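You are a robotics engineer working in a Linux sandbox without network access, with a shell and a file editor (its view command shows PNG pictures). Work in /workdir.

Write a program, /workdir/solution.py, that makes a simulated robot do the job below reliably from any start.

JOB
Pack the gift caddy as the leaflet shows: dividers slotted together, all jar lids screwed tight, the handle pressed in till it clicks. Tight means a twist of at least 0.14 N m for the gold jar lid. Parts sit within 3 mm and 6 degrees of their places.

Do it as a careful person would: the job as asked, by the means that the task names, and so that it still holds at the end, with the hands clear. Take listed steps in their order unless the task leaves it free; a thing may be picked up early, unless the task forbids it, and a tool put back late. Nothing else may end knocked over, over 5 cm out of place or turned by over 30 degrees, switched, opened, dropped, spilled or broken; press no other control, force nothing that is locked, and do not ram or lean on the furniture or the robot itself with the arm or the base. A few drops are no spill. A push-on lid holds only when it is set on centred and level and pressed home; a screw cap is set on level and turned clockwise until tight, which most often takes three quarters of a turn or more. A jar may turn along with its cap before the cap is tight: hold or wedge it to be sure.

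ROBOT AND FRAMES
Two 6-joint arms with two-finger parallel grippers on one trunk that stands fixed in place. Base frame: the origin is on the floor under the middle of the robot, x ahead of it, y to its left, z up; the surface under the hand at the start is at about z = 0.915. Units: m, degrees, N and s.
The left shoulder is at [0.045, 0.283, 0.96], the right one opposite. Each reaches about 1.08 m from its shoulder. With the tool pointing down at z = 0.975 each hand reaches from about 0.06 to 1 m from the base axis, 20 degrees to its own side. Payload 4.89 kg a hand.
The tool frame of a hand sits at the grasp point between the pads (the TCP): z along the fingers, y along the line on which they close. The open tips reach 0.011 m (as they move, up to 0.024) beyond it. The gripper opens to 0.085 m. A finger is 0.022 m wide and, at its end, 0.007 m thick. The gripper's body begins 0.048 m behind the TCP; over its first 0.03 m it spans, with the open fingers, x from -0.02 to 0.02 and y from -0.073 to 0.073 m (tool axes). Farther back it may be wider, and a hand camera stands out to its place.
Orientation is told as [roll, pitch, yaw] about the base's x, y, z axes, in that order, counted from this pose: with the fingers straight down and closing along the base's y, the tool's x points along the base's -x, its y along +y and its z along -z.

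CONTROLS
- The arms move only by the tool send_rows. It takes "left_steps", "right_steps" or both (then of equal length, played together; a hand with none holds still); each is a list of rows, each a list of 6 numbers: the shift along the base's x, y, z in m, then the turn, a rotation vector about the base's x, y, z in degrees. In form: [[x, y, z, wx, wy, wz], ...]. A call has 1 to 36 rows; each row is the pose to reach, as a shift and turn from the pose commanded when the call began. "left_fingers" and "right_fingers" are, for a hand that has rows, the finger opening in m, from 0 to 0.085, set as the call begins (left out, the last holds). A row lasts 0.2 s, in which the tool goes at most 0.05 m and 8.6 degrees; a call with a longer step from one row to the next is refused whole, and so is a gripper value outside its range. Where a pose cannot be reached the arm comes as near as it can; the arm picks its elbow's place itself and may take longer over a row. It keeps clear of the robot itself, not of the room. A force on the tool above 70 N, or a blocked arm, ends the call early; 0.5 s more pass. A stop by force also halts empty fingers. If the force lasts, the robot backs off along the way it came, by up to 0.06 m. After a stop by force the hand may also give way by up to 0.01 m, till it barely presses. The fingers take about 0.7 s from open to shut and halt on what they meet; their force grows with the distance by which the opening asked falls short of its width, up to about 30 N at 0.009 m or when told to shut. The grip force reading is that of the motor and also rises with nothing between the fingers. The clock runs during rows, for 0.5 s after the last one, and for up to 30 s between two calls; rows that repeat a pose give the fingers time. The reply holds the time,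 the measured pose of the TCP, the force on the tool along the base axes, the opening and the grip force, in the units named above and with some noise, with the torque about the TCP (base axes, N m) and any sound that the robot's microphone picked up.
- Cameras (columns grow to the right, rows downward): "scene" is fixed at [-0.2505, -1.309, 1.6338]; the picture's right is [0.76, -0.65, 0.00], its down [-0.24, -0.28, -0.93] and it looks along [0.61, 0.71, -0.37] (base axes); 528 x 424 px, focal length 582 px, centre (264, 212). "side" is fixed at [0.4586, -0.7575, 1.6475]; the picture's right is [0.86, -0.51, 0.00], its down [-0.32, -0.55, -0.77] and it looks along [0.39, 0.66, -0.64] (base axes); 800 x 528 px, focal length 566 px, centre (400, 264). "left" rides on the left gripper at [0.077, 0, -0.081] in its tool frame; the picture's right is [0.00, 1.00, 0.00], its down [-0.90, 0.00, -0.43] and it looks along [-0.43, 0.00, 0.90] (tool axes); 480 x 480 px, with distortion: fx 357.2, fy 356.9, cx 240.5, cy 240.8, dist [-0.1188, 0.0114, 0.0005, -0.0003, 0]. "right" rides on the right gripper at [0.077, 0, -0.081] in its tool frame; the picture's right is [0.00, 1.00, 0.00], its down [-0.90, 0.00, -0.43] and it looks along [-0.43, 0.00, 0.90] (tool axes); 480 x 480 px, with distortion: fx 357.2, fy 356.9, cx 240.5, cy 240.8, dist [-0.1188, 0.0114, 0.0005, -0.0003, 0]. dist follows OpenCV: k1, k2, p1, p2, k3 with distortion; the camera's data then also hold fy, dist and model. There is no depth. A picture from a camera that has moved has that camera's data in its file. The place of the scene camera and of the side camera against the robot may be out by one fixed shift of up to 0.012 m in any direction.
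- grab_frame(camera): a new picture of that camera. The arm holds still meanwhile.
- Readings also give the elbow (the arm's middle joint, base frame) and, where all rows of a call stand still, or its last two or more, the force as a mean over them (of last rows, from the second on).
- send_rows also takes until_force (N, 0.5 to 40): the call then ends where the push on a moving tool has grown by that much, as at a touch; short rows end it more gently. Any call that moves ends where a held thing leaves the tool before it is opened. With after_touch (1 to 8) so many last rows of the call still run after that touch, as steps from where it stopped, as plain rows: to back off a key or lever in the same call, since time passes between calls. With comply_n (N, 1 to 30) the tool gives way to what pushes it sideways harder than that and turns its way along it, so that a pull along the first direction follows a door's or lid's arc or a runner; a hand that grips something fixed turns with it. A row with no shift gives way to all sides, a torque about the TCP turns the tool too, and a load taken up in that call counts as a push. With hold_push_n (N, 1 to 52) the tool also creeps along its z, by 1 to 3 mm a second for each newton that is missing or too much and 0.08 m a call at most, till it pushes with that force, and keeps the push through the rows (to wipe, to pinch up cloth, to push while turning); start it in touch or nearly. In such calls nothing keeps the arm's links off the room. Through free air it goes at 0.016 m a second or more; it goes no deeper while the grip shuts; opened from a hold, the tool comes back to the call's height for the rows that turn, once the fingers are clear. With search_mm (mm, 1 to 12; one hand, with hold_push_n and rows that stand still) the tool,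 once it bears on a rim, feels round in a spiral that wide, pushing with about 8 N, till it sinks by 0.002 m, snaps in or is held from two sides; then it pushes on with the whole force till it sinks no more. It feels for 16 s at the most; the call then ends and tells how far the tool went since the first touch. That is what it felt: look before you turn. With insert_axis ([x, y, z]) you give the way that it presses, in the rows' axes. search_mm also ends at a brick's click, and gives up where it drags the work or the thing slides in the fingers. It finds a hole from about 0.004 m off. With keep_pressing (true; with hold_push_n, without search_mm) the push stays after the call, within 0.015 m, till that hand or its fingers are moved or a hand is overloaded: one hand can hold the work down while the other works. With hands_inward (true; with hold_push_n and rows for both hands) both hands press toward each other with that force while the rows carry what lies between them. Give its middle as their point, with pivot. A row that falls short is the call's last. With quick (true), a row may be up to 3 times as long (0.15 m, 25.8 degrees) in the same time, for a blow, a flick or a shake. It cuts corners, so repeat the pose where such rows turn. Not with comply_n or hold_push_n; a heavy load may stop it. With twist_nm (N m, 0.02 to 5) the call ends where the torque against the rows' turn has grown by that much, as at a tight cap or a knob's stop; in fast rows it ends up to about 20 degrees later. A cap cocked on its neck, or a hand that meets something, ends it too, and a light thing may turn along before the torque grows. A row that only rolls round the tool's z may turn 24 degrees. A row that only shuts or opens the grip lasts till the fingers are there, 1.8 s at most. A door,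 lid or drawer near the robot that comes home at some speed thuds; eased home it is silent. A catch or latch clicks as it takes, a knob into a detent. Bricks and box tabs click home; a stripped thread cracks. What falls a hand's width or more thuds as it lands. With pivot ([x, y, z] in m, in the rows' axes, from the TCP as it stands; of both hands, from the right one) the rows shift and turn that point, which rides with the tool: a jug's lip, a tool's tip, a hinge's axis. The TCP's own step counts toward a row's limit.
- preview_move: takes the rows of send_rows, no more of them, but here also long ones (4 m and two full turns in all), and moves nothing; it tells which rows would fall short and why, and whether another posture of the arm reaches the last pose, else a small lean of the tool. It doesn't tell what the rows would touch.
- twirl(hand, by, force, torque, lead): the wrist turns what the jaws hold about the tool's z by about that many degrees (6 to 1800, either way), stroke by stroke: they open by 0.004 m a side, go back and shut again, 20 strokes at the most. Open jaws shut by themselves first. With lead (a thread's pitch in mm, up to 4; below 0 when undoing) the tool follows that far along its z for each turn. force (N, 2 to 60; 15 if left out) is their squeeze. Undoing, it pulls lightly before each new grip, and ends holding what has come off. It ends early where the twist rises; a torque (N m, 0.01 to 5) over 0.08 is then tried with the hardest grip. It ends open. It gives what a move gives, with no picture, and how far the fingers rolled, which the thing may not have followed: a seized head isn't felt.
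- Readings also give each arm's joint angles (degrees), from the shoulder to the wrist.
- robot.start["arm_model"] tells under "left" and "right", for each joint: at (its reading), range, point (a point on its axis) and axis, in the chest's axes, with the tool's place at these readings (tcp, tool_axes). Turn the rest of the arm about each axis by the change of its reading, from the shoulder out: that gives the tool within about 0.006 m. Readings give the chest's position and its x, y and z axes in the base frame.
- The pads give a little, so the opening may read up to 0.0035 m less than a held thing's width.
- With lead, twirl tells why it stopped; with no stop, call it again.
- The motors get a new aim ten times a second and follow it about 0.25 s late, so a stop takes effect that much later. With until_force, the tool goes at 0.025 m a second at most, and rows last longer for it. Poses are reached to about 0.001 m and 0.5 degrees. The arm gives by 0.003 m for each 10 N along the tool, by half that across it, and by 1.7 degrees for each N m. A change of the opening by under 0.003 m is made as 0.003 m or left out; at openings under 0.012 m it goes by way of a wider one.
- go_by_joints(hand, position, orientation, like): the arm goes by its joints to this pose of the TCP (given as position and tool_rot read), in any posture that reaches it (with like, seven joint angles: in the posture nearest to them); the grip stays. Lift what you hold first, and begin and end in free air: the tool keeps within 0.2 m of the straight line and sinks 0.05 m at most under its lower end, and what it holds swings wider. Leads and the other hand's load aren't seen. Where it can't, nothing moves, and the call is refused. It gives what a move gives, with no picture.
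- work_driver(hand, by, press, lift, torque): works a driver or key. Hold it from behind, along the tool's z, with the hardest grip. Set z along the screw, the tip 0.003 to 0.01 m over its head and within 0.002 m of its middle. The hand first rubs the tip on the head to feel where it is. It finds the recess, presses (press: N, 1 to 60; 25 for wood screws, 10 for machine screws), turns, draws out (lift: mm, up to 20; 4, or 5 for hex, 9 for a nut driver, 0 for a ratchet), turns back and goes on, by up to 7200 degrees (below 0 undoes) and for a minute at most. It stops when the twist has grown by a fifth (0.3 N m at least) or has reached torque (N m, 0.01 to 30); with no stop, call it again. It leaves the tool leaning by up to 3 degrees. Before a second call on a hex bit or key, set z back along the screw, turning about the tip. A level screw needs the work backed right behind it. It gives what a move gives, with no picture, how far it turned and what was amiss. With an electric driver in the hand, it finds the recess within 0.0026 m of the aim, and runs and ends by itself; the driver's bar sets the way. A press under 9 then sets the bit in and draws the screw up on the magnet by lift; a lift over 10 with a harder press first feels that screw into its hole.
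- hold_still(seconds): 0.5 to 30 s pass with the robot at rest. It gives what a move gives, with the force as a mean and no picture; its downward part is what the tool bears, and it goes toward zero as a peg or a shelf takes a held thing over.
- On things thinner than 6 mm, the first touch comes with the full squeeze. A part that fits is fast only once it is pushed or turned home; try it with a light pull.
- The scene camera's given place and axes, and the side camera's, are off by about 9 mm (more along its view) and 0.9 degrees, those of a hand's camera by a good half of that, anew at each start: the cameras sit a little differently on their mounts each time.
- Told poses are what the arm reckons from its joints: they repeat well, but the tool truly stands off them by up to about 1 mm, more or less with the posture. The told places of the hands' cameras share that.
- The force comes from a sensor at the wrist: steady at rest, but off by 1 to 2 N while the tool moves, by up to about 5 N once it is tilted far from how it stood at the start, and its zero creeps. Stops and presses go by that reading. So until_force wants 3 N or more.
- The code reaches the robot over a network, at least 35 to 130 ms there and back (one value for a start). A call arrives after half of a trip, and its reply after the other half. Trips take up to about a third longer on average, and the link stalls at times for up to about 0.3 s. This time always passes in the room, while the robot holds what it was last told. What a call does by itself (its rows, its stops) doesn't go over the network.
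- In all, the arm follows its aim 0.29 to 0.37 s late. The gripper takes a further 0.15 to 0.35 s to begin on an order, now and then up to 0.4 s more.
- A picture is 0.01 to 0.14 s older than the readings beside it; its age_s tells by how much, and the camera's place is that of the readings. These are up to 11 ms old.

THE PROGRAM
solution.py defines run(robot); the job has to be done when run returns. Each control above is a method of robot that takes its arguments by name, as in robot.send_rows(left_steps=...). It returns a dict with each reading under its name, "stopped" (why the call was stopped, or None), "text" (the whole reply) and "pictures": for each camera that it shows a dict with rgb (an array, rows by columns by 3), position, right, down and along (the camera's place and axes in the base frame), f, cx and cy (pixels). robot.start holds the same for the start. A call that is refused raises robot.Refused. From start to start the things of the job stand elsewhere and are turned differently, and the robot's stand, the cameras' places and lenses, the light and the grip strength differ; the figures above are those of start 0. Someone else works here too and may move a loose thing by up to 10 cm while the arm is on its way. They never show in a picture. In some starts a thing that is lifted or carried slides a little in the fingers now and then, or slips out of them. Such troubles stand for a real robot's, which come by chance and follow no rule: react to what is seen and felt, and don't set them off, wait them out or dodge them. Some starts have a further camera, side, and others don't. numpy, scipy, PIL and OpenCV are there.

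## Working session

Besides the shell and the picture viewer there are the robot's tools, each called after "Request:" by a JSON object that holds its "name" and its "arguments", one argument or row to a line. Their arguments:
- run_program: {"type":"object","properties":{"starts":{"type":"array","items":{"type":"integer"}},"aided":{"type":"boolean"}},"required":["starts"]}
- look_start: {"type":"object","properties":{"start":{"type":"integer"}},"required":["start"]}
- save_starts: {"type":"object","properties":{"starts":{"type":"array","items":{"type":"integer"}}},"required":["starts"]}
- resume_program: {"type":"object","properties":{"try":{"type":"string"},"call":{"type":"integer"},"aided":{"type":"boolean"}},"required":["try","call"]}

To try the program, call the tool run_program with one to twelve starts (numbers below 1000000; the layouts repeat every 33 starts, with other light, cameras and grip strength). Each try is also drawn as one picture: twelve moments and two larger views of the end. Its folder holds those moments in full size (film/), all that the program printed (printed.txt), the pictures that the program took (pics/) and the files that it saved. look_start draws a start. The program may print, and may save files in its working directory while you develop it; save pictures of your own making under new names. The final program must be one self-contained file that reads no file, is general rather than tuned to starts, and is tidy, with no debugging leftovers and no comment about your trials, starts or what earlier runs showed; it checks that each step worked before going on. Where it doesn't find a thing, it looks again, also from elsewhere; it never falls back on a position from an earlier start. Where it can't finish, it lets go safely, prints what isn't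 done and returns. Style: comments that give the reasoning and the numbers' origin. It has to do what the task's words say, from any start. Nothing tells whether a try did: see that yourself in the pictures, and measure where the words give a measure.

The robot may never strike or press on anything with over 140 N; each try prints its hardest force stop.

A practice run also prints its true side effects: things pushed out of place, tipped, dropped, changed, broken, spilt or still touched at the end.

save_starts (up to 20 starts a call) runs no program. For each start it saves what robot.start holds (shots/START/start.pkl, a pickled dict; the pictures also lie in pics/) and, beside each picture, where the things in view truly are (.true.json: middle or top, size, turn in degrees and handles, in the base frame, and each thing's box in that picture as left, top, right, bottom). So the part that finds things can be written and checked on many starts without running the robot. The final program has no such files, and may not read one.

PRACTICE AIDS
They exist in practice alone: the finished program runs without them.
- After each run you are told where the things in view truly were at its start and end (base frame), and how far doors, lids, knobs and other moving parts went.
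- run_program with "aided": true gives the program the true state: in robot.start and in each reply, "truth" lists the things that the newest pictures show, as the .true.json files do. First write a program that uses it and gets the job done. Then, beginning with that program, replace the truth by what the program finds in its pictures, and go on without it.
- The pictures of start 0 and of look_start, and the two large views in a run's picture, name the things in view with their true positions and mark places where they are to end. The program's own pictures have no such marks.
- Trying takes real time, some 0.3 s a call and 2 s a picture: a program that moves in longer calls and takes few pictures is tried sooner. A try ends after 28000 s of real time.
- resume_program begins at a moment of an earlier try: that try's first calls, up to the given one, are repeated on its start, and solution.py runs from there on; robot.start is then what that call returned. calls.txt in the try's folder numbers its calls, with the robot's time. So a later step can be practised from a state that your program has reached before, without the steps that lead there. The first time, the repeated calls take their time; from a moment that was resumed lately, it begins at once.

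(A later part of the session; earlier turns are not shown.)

```bash
cd /workdir; cat dev/p90_job.py
```

```text
# ---------------------------------------------------------------------------------------------
# The job
# ---------------------------------------------------------------------------------------------

class Job(Hands):
    def fetch_caddy(self):
        """Brings the caddy to where both arms reach it. Its heart is turned away from the robot, which
        puts the jars' row next to the tray: jars and lids then need not pass over anything."""
        caddy, goal = self.caddy, Pose(WORK_SPOT, about_z(90))
        arm = self.take(caddy, self.plan(caddy, caddy.holds, [goal])).arm
        hold = arm.held.inverse
        arm.go(arm.pose.moved(0.02 * UP), step=0.01)
        # It is turned only once it is well clear of the leaflet and the parts.
        arm.go(Pose(WORK_SPOT + 0.02 * UP, caddy.pose.R) @ hold, step=0.02)
        arm.go(goal.moved(0.02 * UP) @ hold)
        arm.feel(goal.moved(-0.002 * UP) @ hold, 0.002, 6)
        self.release(arm)
        self.rise(arm)
        self.watch(self.other(arm), WORK_SPOT)
        view = self.other(arm).picture()
        spread = 0.005, 0.005, 0.001, 0.1, 0.1, 3
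        caddy.pose, rating = self.rate_widely(caddy, goal, [view], spread, [self.hand_cover(arm)], tries=6)
        note(caddy, caddy.pose, rating, "placed")
        if rating < caddy.enough or self.heart_first(caddy.pose, [view]) is not caddy.pose:
            raise Trouble("the caddy is not at the work spot the right way round")

    def doorstep(self, part, place):
        """Where a load comes to before it goes in over the caddy's far wall, the shortest way to
        its place; None for one that is over the caddy already."""
        caddy = self.caddy.pose
        if (np.abs(caddy.local(part.pose.p)[:2]) < CADDY.hi.max(0)[:2]).all():
            return None
        away = caddy.R[:, 1] * np.sign(caddy.R[0, 1])
        return place.moved((CADDY.hi[:, 1].max() + 0.02 - ((place(part.body.hull) - caddy.p) @ away).min()) * away)

    def line_up(self, arm, seat, wait):
        """Takes the load to where it waits over its seat, and corrects for how it and the caddy
        are seen there. Gives the pose of the tool with the load seated."""
        part = arm.load
        for _ in range(3):
            place = self.caddy.pose @ seat @ wait
            if np.linalg.norm((part.pose.p - place.p)[:2]) > 0.02:
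                if (arm.p - place.p)[1] * arm.side > 0.05:
                    self.watch(self.other(arm), place.p)
                else:
                    self.stand_aside(self.other(arm))
                self.carry(arm, place, self.doorstep(part, place))
            else:
                arm.go(place @ arm.held.inverse, step=0.01)
            self.see_load(arm, self.see_caddy(arm, place.p, both=True))
            miss, twist = part.pose.gap(self.caddy.pose @ seat @ wait)
            if miss < 0.005 and twist < 3:
                break
        arm.go(self.caddy.pose @ seat @ wait @ arm.held.inverse)
        return self.caddy.pose @ seat @ arm.held.inverse

    def lower(self, arm, home, slack, force):
        """Feels the load down to its seat, and tells whether it got there. Where it stops on an
        edge more than `slack` short of that, it is tried again 1.5 mm to each side."""
        x, y, _ = 0.0015 * (home @ arm.held).R.T
        for shift in (0 * x, x, -x, y, -y):
            aim = home.moved(shift)
            if shift.any():
                arm.go(arm.aim.moved(0.004 * UP))
            arm.go(Pose([*aim.p[:2], arm.aim.p[2]], aim.R))
            if arm.p[2] < aim.p[2] + slack + 0.006 or arm.feel(aim.moved((slack + 0.003) * UP), 0.003, force) is None:
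                arm.feel(aim.moved(-0.006 * UP), 0.001, force)
            say("down", (arm.p - home.p) * 1000, arm.force)
            if arm.p[2] - home.p[2] < slack:
                return True
        return False

    def put(self, part):
        """Takes a part to its seat and leaves it there. Gives the arm that did it."""
        # How high it waits (the caddy's rim is 42 mm over its floor, a fork 18 mm deep), how far
        # short of its seat it may stop, and the push that tells. A lid meets its thread 2 mm up,
        # and its jar's rim 9.5 mm up; the handle meets its catches 5 mm up at most; the dividers rub in their slots.
        height, slack, force = {LID: (0.025, 0.0065, 4), HANDLE: (0.03, 0.0065, 5), LONG: (0.056, 0.004, 7),
                                SHORT: (0.056, 0.004, 7)}.get(part.shape, (0.056, 0.005, 4))
        shift = (self.caddy.pose.local(part.jar.pose.p) - part.jar.seat.p) * [1, 1, 0] if part.jar else 0
        goals = [self.caddy.pose @ seat.moved(shift) for seat in part.seats()]
        arm, _, goal = self.pick_up(part, goals)
        self.link.snapped = False
        seat = self.caddy.pose.inverse @ goal
        for _ in range(3):
            # The long divider has only 1 mm to spare between the uprights, so it comes in askew.
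            home = self.line_up(arm, seat, Pose(height * UP, about_z(35 if part.shape is LONG else 0)))
            if part.shape is LONG:
                arm.go(home.moved(0.05 * UP).turned([0, 0, 13], self.caddy.pose.p))
                arm.path(home.moved(0.047 * UP), sweep_step=1.5, until_force=5)
            if self.lower(arm, home, slack, force):
                if part.shape in (LID, HANDLE):
                    arm.press(10)       # sets it level
                    say("first", (arm.p - home.p) * 1000, arm.force, arm.torque)
                self.release(arm)
                part.pose, part.packed = self.caddy.pose @ seat, True
                return arm
            arm.go(Pose([*arm.aim.p[:2], home.p[2] + height], arm.aim.R), step=0.005)
        raise Trouble(f"the {part.name} does not go down to its place")

    def tighten(self, arm, lid):
        """Screws the lid down with the finger tips on its top. The push holds the jar fast on the
        caddy's floor, and no finger has to pass between the jar and its neighbours."""
        width, points = 0.028, self.obstacles(lid, lid.jar)
        top = vec(*lid.pose.p[:2], (self.caddy.pose @ lid.seat).p[2] + LID.height + tip_reach(width))
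        free = [yaw for yaw in range(-120, 121, 10) if arm.reaches(Pose(top, tool(yaw)))
                and self.room(arm, Pose(top, tool(yaw)), width, points) > 0.004]
        span, first = max(((next(n for n in range(0, 110, 10) if yaw - n - 10 not in free or n == 100), yaw)
                           for yaw in free), default=(0, 0))
        if span < 20:
            raise Trouble(f"there is no room to turn {lid.name}")
        start = Pose(top, tool(first))
        self.travel(arm, start.moved(0.03 * UP), width)
        for _ in range(int(700 / span) + 3):
            arm.go(start.moved(0.009 * UP), fingers=width)
            if arm.feel(start.moved(-0.007 * UP), 0.001) is None or arm.p[2] > top[2] + 0.0048:
                lid.packed = lid.turned > 0
                raise Trouble(f"{lid.name} does not sit on its jar")
            say("touch", (arm.p - top) * 1000)
            # The thread starts under a light push. The jar's foot holds about 0.009 N m for each
            # newton of push, and 0.2 N m is asked for, to be well over the task's 0.14.
            force = 14 if lid.turned < 140 else 32 if lid.turned < 420 else 45
            stopped = arm.press(force, span, twist_nm=0.2)
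            stroke = first - yaw_and_lean(arm.R)[0]
            lid.turned += stroke
            say("stroke", (arm.p - top) * 1000, stroke, arm.force, arm.width)
            arm.go(arm.pose.moved(0.008 * UP), step=0.004)
            if stopped and stroke < 10 and lid.turned > 140:        # a fresh stroke gets nowhere
                lid.tight = True
                return
        raise Trouble(f"{lid.name} does not get tight")

    def press_home(self, arm, handle):
        """Presses on the middle of the handle with shut fingers, harder each time, till it clicks."""
        now = yaw_and_lean(arm.R)[0]
        yaw = now + wrap(self.caddy.pose.yaw - now, 180)        # the nearer way round
        top = Pose(self.caddy.pose(handle.seat.p + 0.014 * UP) + tip_reach(0) * UP, tool(yaw))
        self.travel(arm, top.moved(0.03 * UP), 0)
        if arm.feel(top.moved(-0.004 * UP), 0.001) is None or arm.p[2] > top.p[2] + 0.009:
            handle.packed = False
            raise Trouble("the handle does not lie in its forks")
        say("top", (arm.p - top.p) * 1000, arm.force)
        for force in (20, 35, 52):              # push fits take up to 45 N
            if not self.link.snapped:
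                arm.press(force)
                say("pressed", force, (arm.p - top.p) * 1000, arm.force, self.link.snapped)
        arm.go(arm.pose.moved(0.02 * UP), step=0.004)
        if not self.link.snapped:
            raise Trouble("the handle has not clicked")

    def inspect(self, arm, part):
        """Looks at a packed part from nearly straight above. That it is down on the floor has been
        felt; what the picture tells well is its place across the floor and its turn."""
        # The camera, 77 mm beside the fingers, looks toward the caddy's middle to see most of it.
        outward = part.seat.p[0] if abs(part.seat.p[0]) > 0.05 else arm.R[:, 0] @ self.caddy.pose.R[:, 0]
        R = tool(self.caddy.pose.yaw + (180 if outward > 0 else 0))
        self.travel(arm, Pose([*(part.pose.p - 0.045 * R[:, 0])[:2], max(OVER_ALL, part.pose.p[2] + 0.12)], R), OPEN)
        own = self.see_caddy(arm, part.pose.p, both=False)[0]
        pose = self.confirm(arm, part, own, (0.003, 0.003, 0.001, 0.1, 0.1, 3))
        if pose is None:
            part.packed = part.turned > 0
            raise Trouble(f"the {part.name} is not at its place")
        part.pose = Pose([*pose.p[:2], (self.caddy.pose @ part.seat).p[2]], about_z(pose.yaw))

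    def settle(self, arm, part):
        """Checks the part at its place. The picture is good to about 0.7 mm, so from 1.8 of the
        task's 3 mm on, the part is slid back; where the fingers have to squeeze past other parts
        for that, only from 2.7 mm on. The slots and forks leave the long parts no such play."""
        for slides in range(5):
            self.inspect(arm, part)
            goal = min((self.caddy.pose @ seat for seat in part.seats()), key=lambda seat: seat.gap(part.pose)[1])
            goal = Pose(goal.p, goal.R if part.period else part.pose.R)
            miss, twist = part.pose.gap(goal)
            say("seat error", (part.pose.p - goal.p) * 1000, twist)
            if part.slim or (miss < 0.0018 and twist < 3.5):
                return
            within = miss < 0.0027 and twist < 5.4
            plan = slides < 4 and self.plan(part, part.holds, [goal], [arm], 6 if within else TIGHT)
            if not plan and within:
                return
            if not plan:
                raise Trouble(f"the {part.name} does not stay at its place")
            self.travel(arm, (part.pose @ plan.hold.pose).moved(0.04 * UP))
            self.grip(arm, part, plan.hold)
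            arm.go(goal @ plan.hold.pose, step=0.001)
            self.release(arm)
            if part.jar:
                part.jar.pose = Pose([*goal.p[:2], part.jar.pose.p[2]], part.jar.pose.R)

    def work_on(self, part):
        if not self.caddy.sure:
            self.find(self.caddy)
        if not (part.sure or part.packed):
            self.find(part)
        if part is self.caddy:
            return self.fetch_caddy()
        if part.packed:
            arm = self.arms["right"]
            self.stand_aside(self.other(arm))
        else:
            arm = self.put(part)
        if part.shape is LID and not part.tight:
            self.inspect(arm, part)
            self.tighten(arm, part)
        if part.shape is HANDLE and not self.link.snapped:
            self.press_home(arm, part)
        return self.settle(arm, part)

    def free_hands(self):
        """Puts back what a hand still holds, and takes both hands up."""
        for arm in self.arms.values():
            with contextlib.suppress(Trouble):
                if arm.load and not arm.load.packed:
                    self.set_down(arm, arm.load.origin)
            with contextlib.suppress(Trouble):
                if arm.load:        # it is let go only where it rests on something
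                    arm.feel(arm.pose.moved(-0.2 * UP), 0.004)
                    self.release(arm)
            with contextlib.suppress(Trouble):
                if arm.p[2] < OVER_ALL - 0.002:
                    arm.fingers(arm.width + 0.007)
                    self.rise(arm)
            with contextlib.suppress(Trouble):
                if arm.p[2] < OVER_ALL - 0.002:     # where the robot itself is in the way, this leads out
                    arm.feel(arm.aside, 0.02, 10)

    def persist(self, work, *args):
        """Does a step, and after a mishap frees the hands and starts it over. Gives what went wrong
        last, or None once it has worked. Pictures with nothing to fit to raise a ValueError."""
        for _ in range(6):
            try:
                work(*args)
                return None
            except (Trouble, ValueError) as trouble:
                fault = str(trouble)
                say("TROUBLE", repr(trouble), "t", self.link.reply["t"])
                self.free_hands()
                for part in args:
                    part.sure = False
        return fault

    def attempt(self, part):
        """Works on a part, provided that what it rests on is done."""
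        lacking = [o.name for o in (self.caddy, part.jar) if o and o is not part and not o.done]
        part.fault = f"the {lacking[0]} is not at its place" if lacking else self.persist(self.work_on, part)
        part.done = part.fault is None

    def begin(self):
        for arm in self.arms.values():
            self.calibrate(arm)
        for _ in range(3):      # loads are carried low, so all that stands in their way has to be known
            if not all(part.sure for part in [self.caddy, *self.parts]):
                self.survey()

    def sequence(self):
        """The leaflet's order. Before the handle covers them, all that later parts may have nudged
        are checked once more."""
        *contents, handle = self.parts
        again = [part for part in contents[:-1] if part.shape in (TIN, BOTTLE, LID)]
        return [self.caddy, *contents, *again, handle]

    def end(self):
        for arm in self.arms.values():
            self.persist(lambda: self.stand_aside(arm))
        undone = [f"{part.name} ({part.fault})" for part in [self.caddy, *self.parts] if not part.done]
        print("Not done: " + "; ".join(undone) if undone else "The caddy is packed.")


def run(robot):
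    job = Job(robot)
    fault = job.persist(job.begin)
    if fault:
        print(f"Nothing is packed: {fault}")
    else:
        for part in job.sequence():
            job.attempt(part)
        job.end()
```

```bash
cd /workdir; cat dev/p60_parts.py; cat dev/p20_view.py
```

```text
# ---------------------------------------------------------------------------------------------
# The parts, their places in the caddy, and how the hand may hold them
# ---------------------------------------------------------------------------------------------

BOARD = COUNTER + 0.009     # top of the board and of the tray on which the parts are laid out


@lru_cache(None)
def hand_shape(width_mm):
    """The hand in its tool frame: pads, fingers, links, body, wrist and camera. The sizes are the
    task's, and those of the fingers' backs as the cameras show them."""
    w, tip = width_mm / 2, 1000 * tip_reach(width_mm / 1000)
    links = 61 + 12 * width_mm / 85
    return Boxes(mirrored((-11, 11, w, w + 6.5, tip - 8.5, tip), (-11, 11, w, w + 12, tip - 36, tip - 8.5),
                          (-19, 19, w, w + 24, tip - 42, tip - 36), (-19, 19, w, w + 36, -48, tip - 42),
                          (-20, 20, -links, links, -78, -48), (-45, 45, -45, 45, -240, -78))
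                 + [(45, 102, -25, 25, -125, -72)], 0.05)


Hold = namedtuple("Hold", "pose width cost")       # the tool in the part's frame, and the width gripped


def grips(width, tips, yaws, leans, cost=0.0, beyond=0.0):
    """Holds with the finger tips' middle at one of `tips` (mm) or so far beyond it, the hand
    turned by a yaw and leaned about the line on which the fingers close."""
    found = []
    for tip, yaw, lean in itertools.product(tips, yaws, leans):
        R = tool(yaw) @ turn([0, lean, 0])
        found.append(Hold(Pose(vec(*tip) / 1000 + R[:, 2] * (beyond - tip_reach(width)), R), width, cost))
    return found


def all_round(width, tips, yaws, beyond):
    """Holds from every side, for a part that may lie any way. Deeper ones are safer."""
    return [hold for k, depth in enumerate(beyond) for hold in grips(width, tips, yaws, range(-180, 180, 9), k, depth)]


def edgewise(x):
    """Holds on a divider that lies flat: by its long edges, x mm off its middle, tips flush with its far face."""
    found = []
    for end, face, way in itertools.product((-1, 1), repeat=3):
        R = np.array([[way * face, 0, 0], [0, 0, -way], [0, face, 0]], float).T
        found.append(Hold(Pose(vec(end * x / 1000, face * (0.0015 - tip_reach(0.042)), 0.021), R), 0.042, 0))
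    return found


class Part:
    """One thing of the job. `seat` is its place in the caddy's frame (x, y, z in mm, and yaw),
    `period` the turn after which it looks the same (0: round). With `holds` it can be packed;
    when it has fallen, `rescues` serve to set it right and `passes` to hand it to the other hand."""

    def __init__(self, name, shape, colour, seat, period, holds, rescues=(), passes=()):
        self.name, self.shape, self.colour = name, shape, colour
        self.seat = Pose(vec(*seat[:3]) / 1000, about_z(seat[3]))
        self.period, self.holds, self.rescues, self.passes = period, holds, rescues, passes
        self.body = JAR_GLASS if shape is JAR else shape
        self.slim = shape in (LONG, SHORT, HANDLE)
        # The rating from which it counts as seen lies midway between what it gets and what other
        # things get: round gold spots and long dark edges are common on a kitchen counter.
        self.enough = 0.45 if shape is LID else 0.33 if shape is HANDLE else 0.22
        self.pose = None            # in the base frame, once found
        self.sure = False           # whether nothing has happened to it since
        self.missed = False         # whether the last search failed; then a weaker match will do
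        self.origin = None          # where it was last taken from
        self.mirages = []           # places where a closer look did not show it
        self.blocked = []           # places where the hand's body met something on the way to it
        self.packed = self.done = False     # let go at its place; finished and checked there
        self.fault = None           # why it is not done
        self.jar = None             # for a lid: the jar that it goes on,
        self.turned = 0.0           # how far it has been screwed down,
        self.tight = False          # and whether that was to the end

    @property
    def handled(self):
        return self.origin is not None

    def solid(self):
        """Points all over it, to keep the hand clear of."""
        return self.pose(np.r_[self.body.faces, self.body.points])

    def lowest(self, pose):
        return pose(self.body.hull)[:, 2].min()

    def spins(self):
        return [Pose(np.zeros(3), about_z(yaw)) for yaw in range(0, 360, self.period or 10)]

    def seats(self):
        return [self.seat @ spin for spin in self.spins()]

    def reversed(self, pose):
        """The pose turned end over end."""
        return pose.turned(180 * pose.R[:, 1], pose(self.shape.middle))

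    def tipped(self, angle):
        """Its pose over the origin when it is tipped by an angle and touches the level z = 0."""
        pose = Pose(np.zeros(3), turn([angle, 0, 0]))
        return pose.moved(-pose(self.shape.middle) * [1, 1, 0] - self.lowest(pose) * UP)

    def rests(self):
        """The ways in which it usually lies on a level, upright first."""
        return [self.tipped(angle) for angle in {CADDY: [0], LID: [0, 180][:1 + self.handled]}.get(self.shape, [0, 90])]


def leaflet_parts():
    """The parts in the leaflet's order. Seen from the heart's side, x runs to the right; the cells
    are 60 mm squares, and each aim lies between a cell's middle and that of its clear space."""
    every, leans = range(0, 360, 10), (0, -8, 8, -16, 16, -24, 24)
    long = ([hold for x in (0, -40, 40, -80, 80) for hold in grips(0.003, [(x, 0, 24)], (0, 180), leans, abs(x) / 40)],
            all_round(0.003, [(x, 0, 21) for x in (-105, -80, -30, 30, 80, 105)], (0, 180), (0, -0.008)), edgewise(45))
    # A short divider is held off its middle, where the fingers pass the long one and the uprights.
    short = (grips(0.003, [(-37, 0, 24), (37, 0, 24)], (0, 180), leans),
             all_round(0.003, [(x, 0, 21) for x in (-45, -20, 20, 45)], (0, 180), (0, -0.008)), edgewise(37))
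    tin = (grips(0.047, [(0, 0, 55)], every[::9], leans),
           all_round(0.044, [(0, 0, 42), (0, 0, 20)], every[::9], (0.012, 0.004)))
    bottle = (grips(0.0236, [(0, 0, 77)], every, leans),
              all_round(0.0456, [(0, 0, 38), (0, 0, 18)], every, (0.012, 0.007)))
    jar = (grips(0.0395, [(0, 0, 55.5)], every, leans),
           all_round(0.047, [(0, 0, 35), (0, 0, 18)], every, (0.012, 0.007)))
    rim = (grips(0.046, [(0, 0, 3.5)], every, leans),
           all_round(0.046, [(0, 0, 6), (0, 0, -1)], every, (0.005,)), all_round(0.046, [(0, 0, -1)], every, (0.005,)))
    # The handle lies far out, where the hand has to lean about it; it then rolls to fit the pads.
    bar = [Hold(hold.pose.turned([lean, 0, 0], vec(0, 0, 0.007)).moved(abs(lean) * 0.00015 * UP),
                hold.width, abs(lean) / 8)
           for hold in grips(0.012, [(0, 0, 3)], (0, 180), (0,)) for lean in range(-25, 26, 5)]
    rolled = [Hold(hold.pose.turned([roll, 0, 0], HANDLE.middle),
                   0.0135 if roll % 180 else 0.012, abs(hold.pose.p[0]) * 30)
              for hold in grips(0.012, [(x, 0, 3) for x in (-60, -30, 0, 30, 60)], (0, 180), leans)
              for roll in (0, 90, 270)]
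    xs = (-90.4, -30, 30, 90.4)
    parts = [
        Part("long divider", LONG, "card", (0, 0, 8, 0), 180, *long),
        *[Part(f"short divider {k + 1}", SHORT, "card", (x, 0, 8, 90), 180, *short)
          for k, x in enumerate((-60, 0, 60))],
        Part("cocoa tin", TIN, "cocoa", (xs[2], 30.4, 8, 0), 90, *tin),
        Part("tea tin", TIN, "tea", (xs[1], 30.4, 8, 0), 90, *tin),
        Part("maple syrup", BOTTLE, "maple", (xs[0], 30.4, 8, 0), 0, *bottle),
        Part("honey", BOTTLE, "honey", (xs[3], 30.4, 8, 0), 0, *bottle),
        *[Part(f"{jam} jar", JAR, jam, (x, -30.4, 8, 0), 0, *jar)
          for jam, x in zip(("strawberry", "apricot", "blueberry", "mint"), xs)],
        *[Part(f"lid {k + 1}", LID, "gold", (x, -30.4, 64.5, 0), 0, *rim) for k, x in enumerate(xs)],
        Part("handle", HANDLE, "walnut", (0, 0, 117.5, 0), 180, bar, rolled),
    ]
    for under, lid in zip(parts[8:12], parts[12:16]):
        lid.jar = under
    return parts


def caddy_part():
    """The caddy is held by a long wall, between two ribs."""
    walls = grips(0.0066, [(x, y, 24) for x in (-30, 30) for y in (-63.5, 63.5)], (0, 180), (0, -10, 10))
    return Part("caddy", CADDY, "pine", (0, 0, 0, 0), 360, walls)


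def heart_share(pose, views):
    """How red the spot is where the caddy's heart would be; None if no view faces that wall."""
    spot = pose(vec(*[(x, -0.0668, z) for x in np.linspace(-0.076, -0.064, 4) for z in (0.021, 0.026, 0.031)]))
    shares = [view.likeness("heart", view.project(spot)).mean() for view in views
              if unit(spot.mean(0) - view.p) @ pose.R[:, 1] > 0.2 and view.sees(spot).all()]
    return max(shares, default=None)


# ---------------------------------------------------------------------------------------------
# Pictures
# ---------------------------------------------------------------------------------------------

# Each camera's colours are scaled so that the counter comes out as COUNTER_RGB. A colour is a list
# of boxes in the logarithms of (brightness, red / green, blue / green), with 20 added to each
# channel against the grain; the boxes span what lit and shaded faces show in the hand cameras.
COUNTER_RGB = vec(190, 160, 125)
COLOURS = {
    "pine": [((4.0, 5.15), (0.24, 0.45), (-0.72, -0.30))],
    "card": [((3.5, 5.0), (0.42, 0.90), (-0.25, 0.30))],
    "walnut": [((3.5, 4.58), (0.12, 0.48), (-0.45, 0.02))],
    "gold": [((4.2, 5.8), (0.05, 0.39), (-1.40, -0.55)), ((5.3, 6.0), (-0.30, 0.25), (-0.70, 0.25))],
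    "tea": [((4.0, 5.4), (-0.60, 0.06), (0.13, 0.90))],
    "cocoa": [((4.0, 5.3), (-0.90, -0.17), (-0.32, 0.12))],
    "maple": [((3.9, 4.90), (0.36, 0.80), (-1.30, -0.20))],
    "honey": [((4.5, 5.3), (0.10, 0.34), (-2.20, -0.62))],
    "strawberry": [((3.9, 5.0), (0.58, 1.60), (-0.40, 0.10))],
    "apricot": [((4.48, 5.3), (0.37, 0.66), (-2.20, -0.45))],
    "blueberry": [((3.7, 4.75), (0.12, 0.65), (0.07, 0.80))],
    "mint": [((3.9, 5.0), (-0.60, -0.04), (-1.20, -0.35))],
    "heart": [((3.7, 5.2), (0.62, 1.80), (-0.50, 0.25))],
}


class View:
    """A hand camera's picture with the geometry to go between pixels and the base frame."""

    def __init__(self, shot, arm):
        self.rgb = np.asarray(shot["rgb"])[..., :3].astype(np.uint8)
        self.told_p = np.array(shot["position"], float)
        axes = np.array([shot["right"], shot["down"], shot["along"]], float).T
        self.told_axes = Rotation.from_matrix(axes).as_matrix()
        self.K = vec([shot["f"], 0, shot["cx"]], [0, shot["fy"], shot["cy"]], [0, 0, 1])
        self.dist = np.array(shot["dist"], float)
        self.tool_p, self.tool_R, self.width = arm.p, arm.R, arm.width
        self.set_mount(arm.mount)
        self.gain, self.weight = arm.gain, 1.0
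        self.clear = self.outside_fingers()
        # For edges: brightness, and colour differences that shadows and speckle hardly change.
        smooth = cv2.GaussianBlur(self.rgb.astype(np.float32), (0, 0), 0.7)
        self.smooth = np.round(smooth).astype(np.uint8)
        r, g, b = np.moveaxis(np.log(smooth + 25), -1, 0)
        self.tones = np.dstack([smooth.mean(-1), 120 * (r - g), 90 * (b - g)]).astype(np.float32)

    def set_mount(self, mount):
        self.p = self.told_p + self.told_axes @ mount[:3]
        self.axes = self.told_axes @ turn(mount[3:])

    def move(self, by):
        self.p, self.axes = by(self.p), by.R @ self.axes

    def project(self, points):
        """Pixels of points; those far outside the lens's field come out off the picture."""
        c = (points - self.p) @ self.axes
        depth = np.maximum(c[..., 2], 1e-3)
        x, y = c[..., 0] / depth, c[..., 1] / depth
        r2 = np.minimum(x * x + y * y, 2.0)
        k1, k2, p1, p2, k3 = self.dist
        radial = 1 + r2 * (k1 + r2 * (k2 + r2 * k3))
        u = x * radial + 2 * p1 * x * y + p2 * (r2 + 2 * x * x)
        v = y * radial + 2 * p2 * x * y + p1 * (r2 + 2 * y * y)
        return np.stack([u * self.K[0, 0] + self.K[0, 2], v * self.K[1, 1] + self.K[1, 2]], -1)

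    def rays(self, pixels):
        flat = cv2.undistortPointsIter(np.array(pixels, float).reshape(-1, 1, 2), self.K, self.dist,
                                       None, None, (cv2.TERM_CRITERIA_COUNT, 12, 0))[:, 0]
        return np.c_[flat, np.ones(len(flat))] @ self.axes.T

    def on_level(self, pixels, z):
        """Where the pixels' rays meet the level plane at height z."""
        rays = self.rays(pixels)
        return self.p + rays * ((z - self.p[2]) / np.minimum(rays[:, 2:], -1e-3))

    def outside_fingers(self):
        """Mask of the pixels that the camera's own gripper leaves free."""
        hidden = np.zeros(self.rgb.shape[:2], np.uint8)
        tip = tip_reach(self.width)
        # Cuts through a finger, as the pictures show it: (behind the tip, half width, thickness).
        cuts = [(0.0, 0.011, 0.007), (0.007, 0.011, 0.012), (0.028, 0.013, 0.016),
                (0.042, 0.019, 0.030), (0.065, 0.019, 0.050), (0.085, 0.019, 0.060)]
        for side in (-1, 1):
            for pair in zip(cuts, cuts[1:]):
                corners = vec(*[(x * half, side * (self.width / 2 + y * thick), tip - back)
                                for back, half, thick in pair for x in (-1, 1) for y in (0, 1)])
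                pixels = self.project(self.tool_p + corners @ self.tool_R.T)
                cv2.fillConvexPoly(hidden, cv2.convexHull(np.round(pixels).astype(np.int32)), 1)
        return (cv2.dilate(hidden, np.ones((7, 7), np.uint8)) == 0).astype(np.float32)

    def without(self, things):
        """A copy that takes no notice of the pixels that cover any of these sets of points."""
        view = copy.copy(self)
        view.clear = self.clear.copy()
        for points in things:
            pixels = np.clip(self.project(points), -2000, 2000).round().astype(np.int32)
            cv2.fillConvexPoly(view.clear, cv2.convexHull(pixels), 0)
        return view

    def sample(self, image, pixels):
        """Bilinear values of a picture-sized array at pixels of any shape; 0 outside."""
        flat = np.clip(pixels, -9, 2000).reshape(-1, 2).astype(np.float32)
        padded = np.pad(flat, ((0, -len(flat) % 512), (0, 0))).reshape(-1, 512, 2)
        values = cv2.remap(image, padded, None, cv2.INTER_LINEAR)
        return values.reshape(-1, *image.shape[2:])[:len(flat)].reshape(pixels.shape[:-1] + image.shape[2:])

    def sees(self, points):
        return self.sample(self.clear, self.project(points)) > 0.99

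    def likeness(self, colour, pixels):
        """How well the pixels fit one of COLOURS, from 0 to 1."""
        r, g, b = np.moveaxis(self.sample(self.smooth, pixels) * np.float32(self.gain) + 20, -1, 0)
        values = np.log([(r + g + b) / 3, r / g, b / g])
        fits = [np.prod([np.clip(0.5 + np.minimum(v - lo, hi - v) / soft, 0, 1)
                         for v, (lo, hi), soft in zip(values, box, (0.25, 0.1, 0.14))], 0)
                for box in COLOURS[colour]]
        return np.max(fits, 0)


def level_grid(centre, half, step, z):
    """Points of a level square, indexed [x, y]."""
    ticks = np.arange(-half, half + step / 2, step)
    x, y = np.meshgrid(centre[0] + ticks, centre[1] + ticks, indexing="ij")
    return np.stack([x, y, np.full_like(x, z)], -1)


def speckle(view, grid):
    """The picture laid onto a grid with only its fine pattern left, and where it is valid."""
    pixels = view.project(grid)
    grey = np.log(view.sample(view.rgb.mean(-1, dtype=np.float32), pixels) + 10)
    fine = cv2.GaussianBlur(grey, (0, 0), 1.0) - cv2.GaussianBlur(grey, (0, 0), 5.0)
    return fine, view.sample(view.clear, pixels) > 0.99


def peak_offset(a, b, c):
    """Where a parabola through three equally spaced values peaks, from the middle one."""
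    return np.clip(0.5 * (a - c) / np.minimum(a - 2 * b + c, -1e-9), -0.5, 0.5)


def speckle_matches(one, other, grid, search):
    """Pixel pairs that show the same spot of the counter in two views."""
    (a, a_valid), (b, b_valid) = speckle(one, grid), speckle(other, grid)
    half, pairs = 20, []
    edge = half + search
    for i in range(edge, len(grid) - edge, 24):
        for j in range(edge, len(grid) - edge, 24):
            patch = np.s_[i - half:i + half + 1, j - half:j + half + 1]
            # Speckle is faint; a strong pattern is the edge of something that stands up.
            if not (a_valid[patch].all() and b_valid[patch].all()) or np.abs(a[patch]).max() > 0.2:
                continue
            score = cv2.matchTemplate(b[i - edge:i + edge + 1, j - edge:j + edge + 1], a[patch],
                                      cv2.TM_CCOEFF_NORMED)
            r, c = np.unravel_index(score.argmax(), score.shape)
            if score[r, c] > 0.65 and 0 < r < 2 * search and 0 < c < 2 * search:
                shift = vec(r - search + peak_offset(*score[r - 1:r + 2, c]),
                            c - search + peak_offset(*score[r, c - 1:c + 2]), 0)
                pairs.append([grid[i, j], grid[i, j] + shift * (grid[1, 0, 0] - grid[0, 0, 0])])
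    pairs = np.array(pairs).reshape(-1, 2, 3)
    return one.project(pairs[:, 0]), other.project(pairs[:, 1])


def solve_mount(views):
    """The camera's offset on its mount: the one with which all views lay the counter's speckle
    on the same spots. Returns it with the remaining misfit (m) and the number of matches."""
    centre = np.mean([v.tool_p for v in views], 0)
    grid = level_grid(centre, 0.15, 0.0006, COUNTER)
    x = np.zeros(7)                                   # shift, turn, height of the counter
    spread = vec(0.005, 0.005, 0.005, 0.6, 0.6, 0.6, 0.001)     # the task's error figures
    for search in (34, 6):                            # 20 mm covers twice the mount's error
        sets = [(a, b, *speckle_matches(a, b, grid, search))
                for k, a in enumerate(views) for b in views[k + 1:]]
        sets = [s for s in sets if len(s[2])]
        if sum(len(s[2]) for s in sets) < 60:
            return x[:6], np.inf, 0

        def misfit(x):
            for v in views:
                v.set_mount(x[:6])
            gaps = [(a.on_level(pa, COUNTER + x[6]) - b.on_level(pb, COUNTER + x[6]))[:, :2]
                    for a, b, pa, pb in sets]
            return np.r_[np.concatenate(gaps).ravel() / 0.0002, x / spread]

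        x = least_squares(misfit, x, loss="soft_l1", x_scale=spread).x
        gaps = misfit(x)[:-7] * 0.0002
    return x[:6], float(np.median(np.abs(gaps))), len(gaps) // 2


def counter_gain(views):
    """The factors that bring the counter under the views' tools to COUNTER_RGB."""
    grid = level_grid(np.mean([v.tool_p for v in views], 0), 0.1, 0.005, COUNTER).reshape(-1, 3)
    seen = [v.sample(v.rgb, v.project(grid[v.sees(grid)])) for v in views]
    return COUNTER_RGB / np.median(np.concatenate(seen), 0)
```

```bash
cd /workdir; cat dev/p10_motion.py; cat dev/x12.py; cat tmp/t5.py
```

```text
"""Packs the gift caddy as its leaflet shows.

The hand cameras are calibrated on the bare counter, and every part is found by fitting its shape to
their pictures. The caddy is brought to a spot that both arms reach. Each part is then looked at once
more, gripped, measured in the hand, felt down to its seat and checked there; lids are screwed down to
a set twist, and the handle is pressed till it clicks. A step that goes wrong frees the hands, finds
the part anew and starts over.

Lengths are in m and angles in degrees, unless said otherwise.
"""

import contextlib
import copy
import itertools
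from collections import namedtuple
from functools import lru_cache

import cv2
import numpy as np
from scipy.ndimage import map_coordinates, uniform_filter
from scipy.optimize import least_squares
from scipy.spatial.transform import Rotation

cv2.setNumThreads(1)        # the pictures are too small for threads to pay

# ---------------------------------------------------------------------------------------------
# Frames and motion
# ---------------------------------------------------------------------------------------------

COUNTER = 0.915                               # height of the work top, from the task
DOWN = np.diag([-1.0, 1.0, -1.0])             # tool axes (columns) at roll = pitch = yaw = 0
UP = np.array([0.0, 0.0, 1.0])
CAMERA_AT = np.array([0.077, 0.0, -0.081])    # hand camera in the tool frame, from the task
CAMERA_ALONG = np.array([-0.4305, 0.0, 0.9026])
OPEN = 0.085
LOST = "left the tool"                        # how a call tells that the fingers lost their hold


class Trouble(Exception):
    """A step did not work; the caller may try it again."""


def vec(*values):
    return np.array(values, float)


def unit(v):
    return v / np.linalg.norm(v)


def turn(rotvec_deg):
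    return Rotation.from_rotvec(np.radians(rotvec_deg)).as_matrix()


def rotvec(R):
    return Rotation.from_matrix(R).as_rotvec(degrees=True)


def about_z(deg):
    return turn([0.0, 0.0, deg])


def heading(deg):
    return vec(np.cos(np.radians(deg)), np.sin(np.radians(deg)), 0.0)


def bearing(v):
    return float(np.degrees(np.arctan2(v[1], v[0])))


def wrap(deg, period=360.0):
    return (deg + period / 2) % period - period / 2


def tool(yaw, lean=(0.0, 0.0, 0.0)):
    """Tool axes: fingers down, turned by yaw, then leaned by a level rotation vector."""
    return turn(lean) @ about_z(yaw) @ DOWN


def yaw_and_lean(R):
    """The inverse of tool()."""
    axis = np.cross(-UP, R[:, 2])
    size = np.linalg.norm(axis)
    lean = axis / max(size, 1e-12) * np.degrees(np.arctan2(size, -R[2, 2]))
    return bearing(-(turn(-lean) @ R)[:, 0]), lean


def slant(pose):
    """How far a tool leans from pointing straight down, in degrees."""
    return 180 - pose.tilt


def tip_reach(width):
    """How far the finger tips stand beyond the TCP. Each finger swings on a 57 mm link, which
    gives the task's 11 mm when open and 24 mm when shut."""
    return 0.024 - 0.057 + np.sqrt(0.057 ** 2 - (width / 2 - 0.006) ** 2)


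class Pose:
    """A place and axes; calling it takes points from its own frame to the outer one."""

    def __init__(self, p, R=np.eye(3)):
        self.p, self.R = np.array(p, float), R

    def __call__(self, points):
        return self.p + np.asarray(points) @ self.R.T

    def __matmul__(self, other):
        return Pose(self(other.p), self.R @ other.R)

    def local(self, points):
        return (np.asarray(points) - self.p) @ self.R

    def moved(self, shift):
        return Pose(self.p + shift, self.R)

    def turned(self, rotvec_deg, about):
        return Pose(about + turn(rotvec_deg) @ (self.p - about), turn(rotvec_deg) @ self.R)

    def gap(self, other):
        """Distance (m) and angle (degrees) to another pose."""
        return np.linalg.norm(self.p - other.p), np.linalg.norm(rotvec(self.R @ other.R.T))

    @property
    def inverse(self):
        return Pose(-self.p @ self.R, self.R.T)

    @property
    def yaw(self):
        return bearing(self.R[:, 0])

    @property
    def tilt(self):
        return float(np.degrees(np.arccos(np.clip(self.R[2, 2], -1, 1))))


class Arm:
    """One arm with its gripper and camera."""

    def __init__(self, link, name):
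        self.link, self.name = link, name
        self.side = 1.0 if name == "left" else -1.0
        model = link.robot.start["arm_model"][name]
        self.shoulder = np.array(model["point"][0]) + link.robot.start["chest position"]
        self.aside = Pose([0.46, self.side * 0.42, 1.2], tool(0))       # out of the other arm's way
        self.aim = self.pose                  # the commanded pose, from which rows count
        self.mount = np.zeros(6)              # the camera's offset from its told place
        self.gain = np.ones(3)                # and what evens out its colour cast
        self.load = self.held = None          # the part in the fingers, and its pose in the tool frame
        self.gripped = 0.0                    # the opening at which they met it

    def read(self, key):
        return np.array(self.link.reply[f"{self.name}_{key}"], float)

    @property
    def p(self):
        return self.read("position")

    @property
    def R(self):
        return Rotation.from_euler("xyz", self.read("tool_rot"), degrees=True).as_matrix() @ DOWN

    @property
    def width(self):
        return float(self.read("width"))

    @property
    def pose(self):
        return Pose(self.p, self.R)

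    def posture(self, pose):
        """(length to spare before the elbow is straight, turn of the last joint, the two ends of
        the wrist's housing) at a pose. The lengths are those of robot.start["arm_model"]: 0.425 +
        0.392 m to the wrist, which reaches 0.134 m out of the arm's plane, then 0.1 m and 0.242 m."""
        x, _, z = pose.R.T
        w = pose.p - 0.242 * z - self.shoulder
        out = np.hypot(w[0], w[1])
        if out < 0.25:
            return -1.0, 0.0, np.array([pose.p, pose.p])
        azimuth = bearing(w) + self.side * np.degrees(np.arcsin(0.134 / out))
        link = unit(np.cross(z, heading(azimuth + 90)))
        wrist = w - 0.1 * link
        spare = 0.817 - np.hypot(wrist @ heading(azimuth), wrist[2])
        roll = np.degrees(np.arctan2(-x @ np.cross(link, z), -x @ link))
        return spare, roll, self.shoulder + [wrist, wrist + self.side * 0.134 * heading(azimuth + 90)]

    def reaches(self, pose):
        """The last joint ends at 175 degrees. Beyond 0.21 m to the far side, the arm would meet
        the trunk or the other arm."""
        spare, roll, _ = self.posture(pose)
        return spare >= 0.006 and abs(roll) < 165 and self.side * pose.p[1] > -0.21

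    def within_reach(self, pose):
        """The pose, leaned outward about the finger tips as far as its distance calls for."""
        axis = unit(np.cross(pose.p - self.shoulder, UP))
        for lean in range(0, 50, 2):
            leaned = pose.turned(lean * axis, pose([0, 0, 0.02]))
            if self.posture(leaned)[0] >= 0.012:
                return leaned
        raise Trouble(f"the {self.name} arm does not reach {np.round(pose.p, 2)}")

    def send(self, rows, fingers=None, **options):
        args = {f"{self.name}_steps": [[float(x) for x in row] for row in rows]}
        if fingers is not None:
            args[f"{self.name}_fingers"] = float(np.clip(fingers, 0.0, OPEN))
        stopped = self.link.call("send_rows", **args, **options)["stopped"]
        # The commanded pose is not told. The arm settles anywhere within about 0.7 mm and 0.4
        # degrees of it, so a reading corrects the reckoning by a third only, unless the call
        # ended elsewhere than its rows said.
        aim = Pose(self.aim.p + rows[-1][:3], turn(rows[-1][3:]) @ self.aim.R)
        miss, twist = aim.gap(self.pose)
        trust = 1.0 if stopped or miss > 0.002 or twist > 1.2 else 0.33
        self.aim = Pose(aim.p + trust * (self.p - aim.p), turn(trust * rotvec(self.R @ aim.R.T)) @ aim.R)
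        if self.load:
            part = self.load
            part.pose = self.pose @ self.held
            if (stopped and LOST in stopped) or self.width < max(self.gripped - 0.006, 0.001):
                self.load = None
                raise Trouble(f"the {part.name} slipped out of the hand")
        return stopped

    def line(self, start, goal, via=(), step=0.04, sweep_step=7.0):
        """The poses, one for each row, from a start by way of some points to a goal.
        The yaw runs the way round that keeps the last joint inside its range."""
        corners = np.array([start.p, *via, goal.p])
        along = np.r_[0, np.cumsum(np.linalg.norm(np.diff(corners, axis=0), axis=1) + 1e-9)]
        (yaw0, lean0), (yaw1, lean1) = yaw_and_lean(start.R), yaw_and_lean(goal.R)
        roll = self.posture(goal)[1] - self.posture(start)[1]
        sweep = roll + wrap(yaw1 - yaw0 - roll)
        # A row may turn 8.6 degrees; the ramps below make the fastest row 1.25 times the mean.
        count = 1.25 * max(along[-1] / step, (abs(sweep) + np.linalg.norm(lean1 - lean0)) / sweep_step)
        count = max(int(np.ceil(count)), 1)
        t = np.arange(1, count + 1) / count
        t = np.where(t < 0.2, t * t / 0.32, np.where(t > 0.8, 1 - (1 - t) ** 2 / 0.32, 1.25 * t - 0.125))
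        return [Pose([np.interp(s * along[-1], along, c) for c in corners.T],
                     tool(yaw0 + s * sweep, lean0 + s * (lean1 - lean0))) for s in t]

    def follow(self, poses, fingers=None, **options):
        """Goes through the poses and rests at the last; gives the reason for a stop, if any."""
        poses = [*poses, poses[-1]]
        while poses:
            # A call takes 36 rows, and has to stay under half a turn for a rotation vector to be clear.
            chunk = list(itertools.takewhile(lambda pose: pose.gap(self.aim)[1] < 140, poses[:36]))
            rows = [np.r_[pose.p - self.aim.p, rotvec(pose.R @ self.aim.R.T)] for pose in chunk]
            stopped = self.send(rows, fingers, **options)
            if stopped and LOST in stopped:     # empty fingers leaving what they pressed on
                done = int(np.argmin([np.dot(pose.gap(self.aim), (1, 0.005)) for pose in chunk]))
                poses = poses[done:]
            elif stopped:
                return stopped
            else:
                poses, fingers = poses[len(chunk):], None
        return None

    def path(self, goal, via=(), fingers=None, step=0.04, sweep_step=7.0, **options):
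        return self.follow(self.line(self.aim, goal, via, step, sweep_step), fingers, **options)

    def arrive(self, goal, stopped):
        """Makes sure that a move through free air has ended at its goal."""
        if not stopped and (self.pose.gap(goal)[0] > 0.002 or self.pose.gap(goal)[1] > 1.2):
            stopped = self.path(goal)
        if stopped or self.pose.gap(goal)[0] > 0.004:
            raise Trouble(f"the {self.name} arm did not get to {np.round(goal.p, 2)}: {stopped}")

    def go(self, goal, via=(), fingers=None, step=0.04):
        self.arrive(goal, self.path(goal, via, fingers, step))

    def feel(self, goal, step, force=4.0):
        """A slow move that ends at a touch. Gives how far short of the goal that was, or None."""
        stopped = self.path(goal, step=step, until_force=force)
        return self.pose.gap(goal)[0] if stopped else None

    def press(self, force, angle=0.0, **options):
        """Pushes along the fingers and, once the push has built up, turns clockwise by an angle.
        At 4 degrees a row, a stop by twist comes no more than 7 degrees late."""
        turns = [0] * 7 + list(np.linspace(0, angle, int(np.ceil(angle / 4)) + 1))
        stopped = self.send([np.r_[0, 0, 0, a * self.R[:, 2]] for a in turns], hold_push_n=force, **options)
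        # The push stays on till the hand is moved; the arm has given by 3 mm for each 10 N.
        self.aim = self.pose.moved(0.0003 * force * self.R[:, 2])
        return stopped

    def fingers(self, width):
        self.send([np.zeros(6)] * 2, width)
        return self.width

    def let_go(self, width):
        self.load = None
        self.fingers(width)

    def picture(self):
        shot = self.link.robot.grab_frame(camera=self.name)["pictures"][self.name]
        return View(shot, self)


class Link:
    """The robot, with its newest readings."""

    def __init__(self, robot):
        self.robot, self.reply = robot, robot.start
        self.snapped = False        # whether the microphone has heard a push fit go home

    def call(self, control, **args):
        try:
            self.reply = getattr(self.robot, control)(**args)
        except self.robot.Refused as refusal:
            raise Trouble(f"the robot refused a move: {refusal}") from refusal
        self.snapped |= "heard: snap" in self.reply["text"]
        return self.reply

def run(robot):
    global _R
    _R=R=_Robot(robot)
    S=pickle.load(open('/workdir/runs/033_start134/s17.pkl','rb')); Q=pickle.load(open('/workdir/tmp/r144.pkl','rb'))
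    R.start={**S['reply'],**R.start,'arm_model':S['model'],'chest position':S['chest']}
    job=Job(R)
    for h,(m,g) in Q['M'].items(): job.arms[h].mount,job.arms[h].gain=m,g
    job.caddy.pose=Pose(*Q['caddy']); job.caddy.sure=job.caddy.done=True
    for p in job.parts[:-1]: p.pose=job.caddy.pose@p.seat; p.packed=p.done=p.sure=True; p.origin=p.pose
    for p in job.parts[12:16]: p.tight=True; p.turned=260
    insp=Job.inspect
    for k,err in CASES:
        todo=[err]
        def fake(self,arm,part):
            insp(self,arm,part)
            say('truth',[(t['name'][:9],t['centre'],t['tilt']) for t in _R.truth if any(w in t['name'] for w in ('tin','blueb','apri'))])
            if todo: part.pose=(self.caddy.pose@part.seat).moved(vec(*todo.pop(),0)/1000)
        Job.inspect=fake; _T[:]=0,0
        say('==== case',k,err)
        try: job.attempt(job.parts[k])
        except _Skip: job.free_hands()
        say('fault',job.parts[k].fault)
    job.end()
from t3 import *
import copy
def only(self,colour):
    view=copy.copy(self); h,w=self.rgb.shape[:2]
    view.tones=np.dstack([np.float32(25)*self.likeness(colour,np.dstack(np.meshgrid(range(w),range(h))).astype(float))]*3).astype(np.float32)
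    return view
def test(job,part,v,ref):
    e=[]; w=only(v,part.colour)
    for k in range(5):
        prior=ref.moved(np.r_[np.random.default_rng(k).normal(size=2)*0.002,0])
        F=[job.rate_widely(part,prior,vs,SP,tries=12) for vs in ([v],[v,w],[w])]
        e.append([np.linalg.norm((f[0].p-ref.p)[:2])*1000 for f in F]+[-f[1] for f in F])
    m=np.max(e,0); return m[:3],-m[3:]
import t4
job=t4.job; part=t4.part
for n in (3,13):
    v=vload('/workdir/runs/036_start144',n)
    pose,r=job.rate(job.caddy,job.caddy.pose,[v],(0.002, 0.002, 0.0008, 0.1, 0.1, 0.5), (8, 5, 3, 2, 2, 2)); job.set_caddy(pose)
    print(n,*[np.round(x,2) for x in test(job,part,v,(job.caddy.pose@part.seat).moved(vec(.7,.8,0)/1000))])
out={}
for run,job,V in cases():
    for part in job.parts:
        if part.name in V and part.name not in('lid 1','maple syrup'):
            ref,r=job.rate_widely(part,part.pose,list(V.values()),SP,tries=6)
            out.setdefault(part.name,[]).append(np.r_[test(job,part,V[part.name],ref)])
for k,a in out.items():
    a=np.array(a); print(k,'mean',np.round(a[:,:3].mean(0),2),'max',np.round(a[:,:3].max(0),2),'min rating',np.round(a[:,3:].min(0),2))
```

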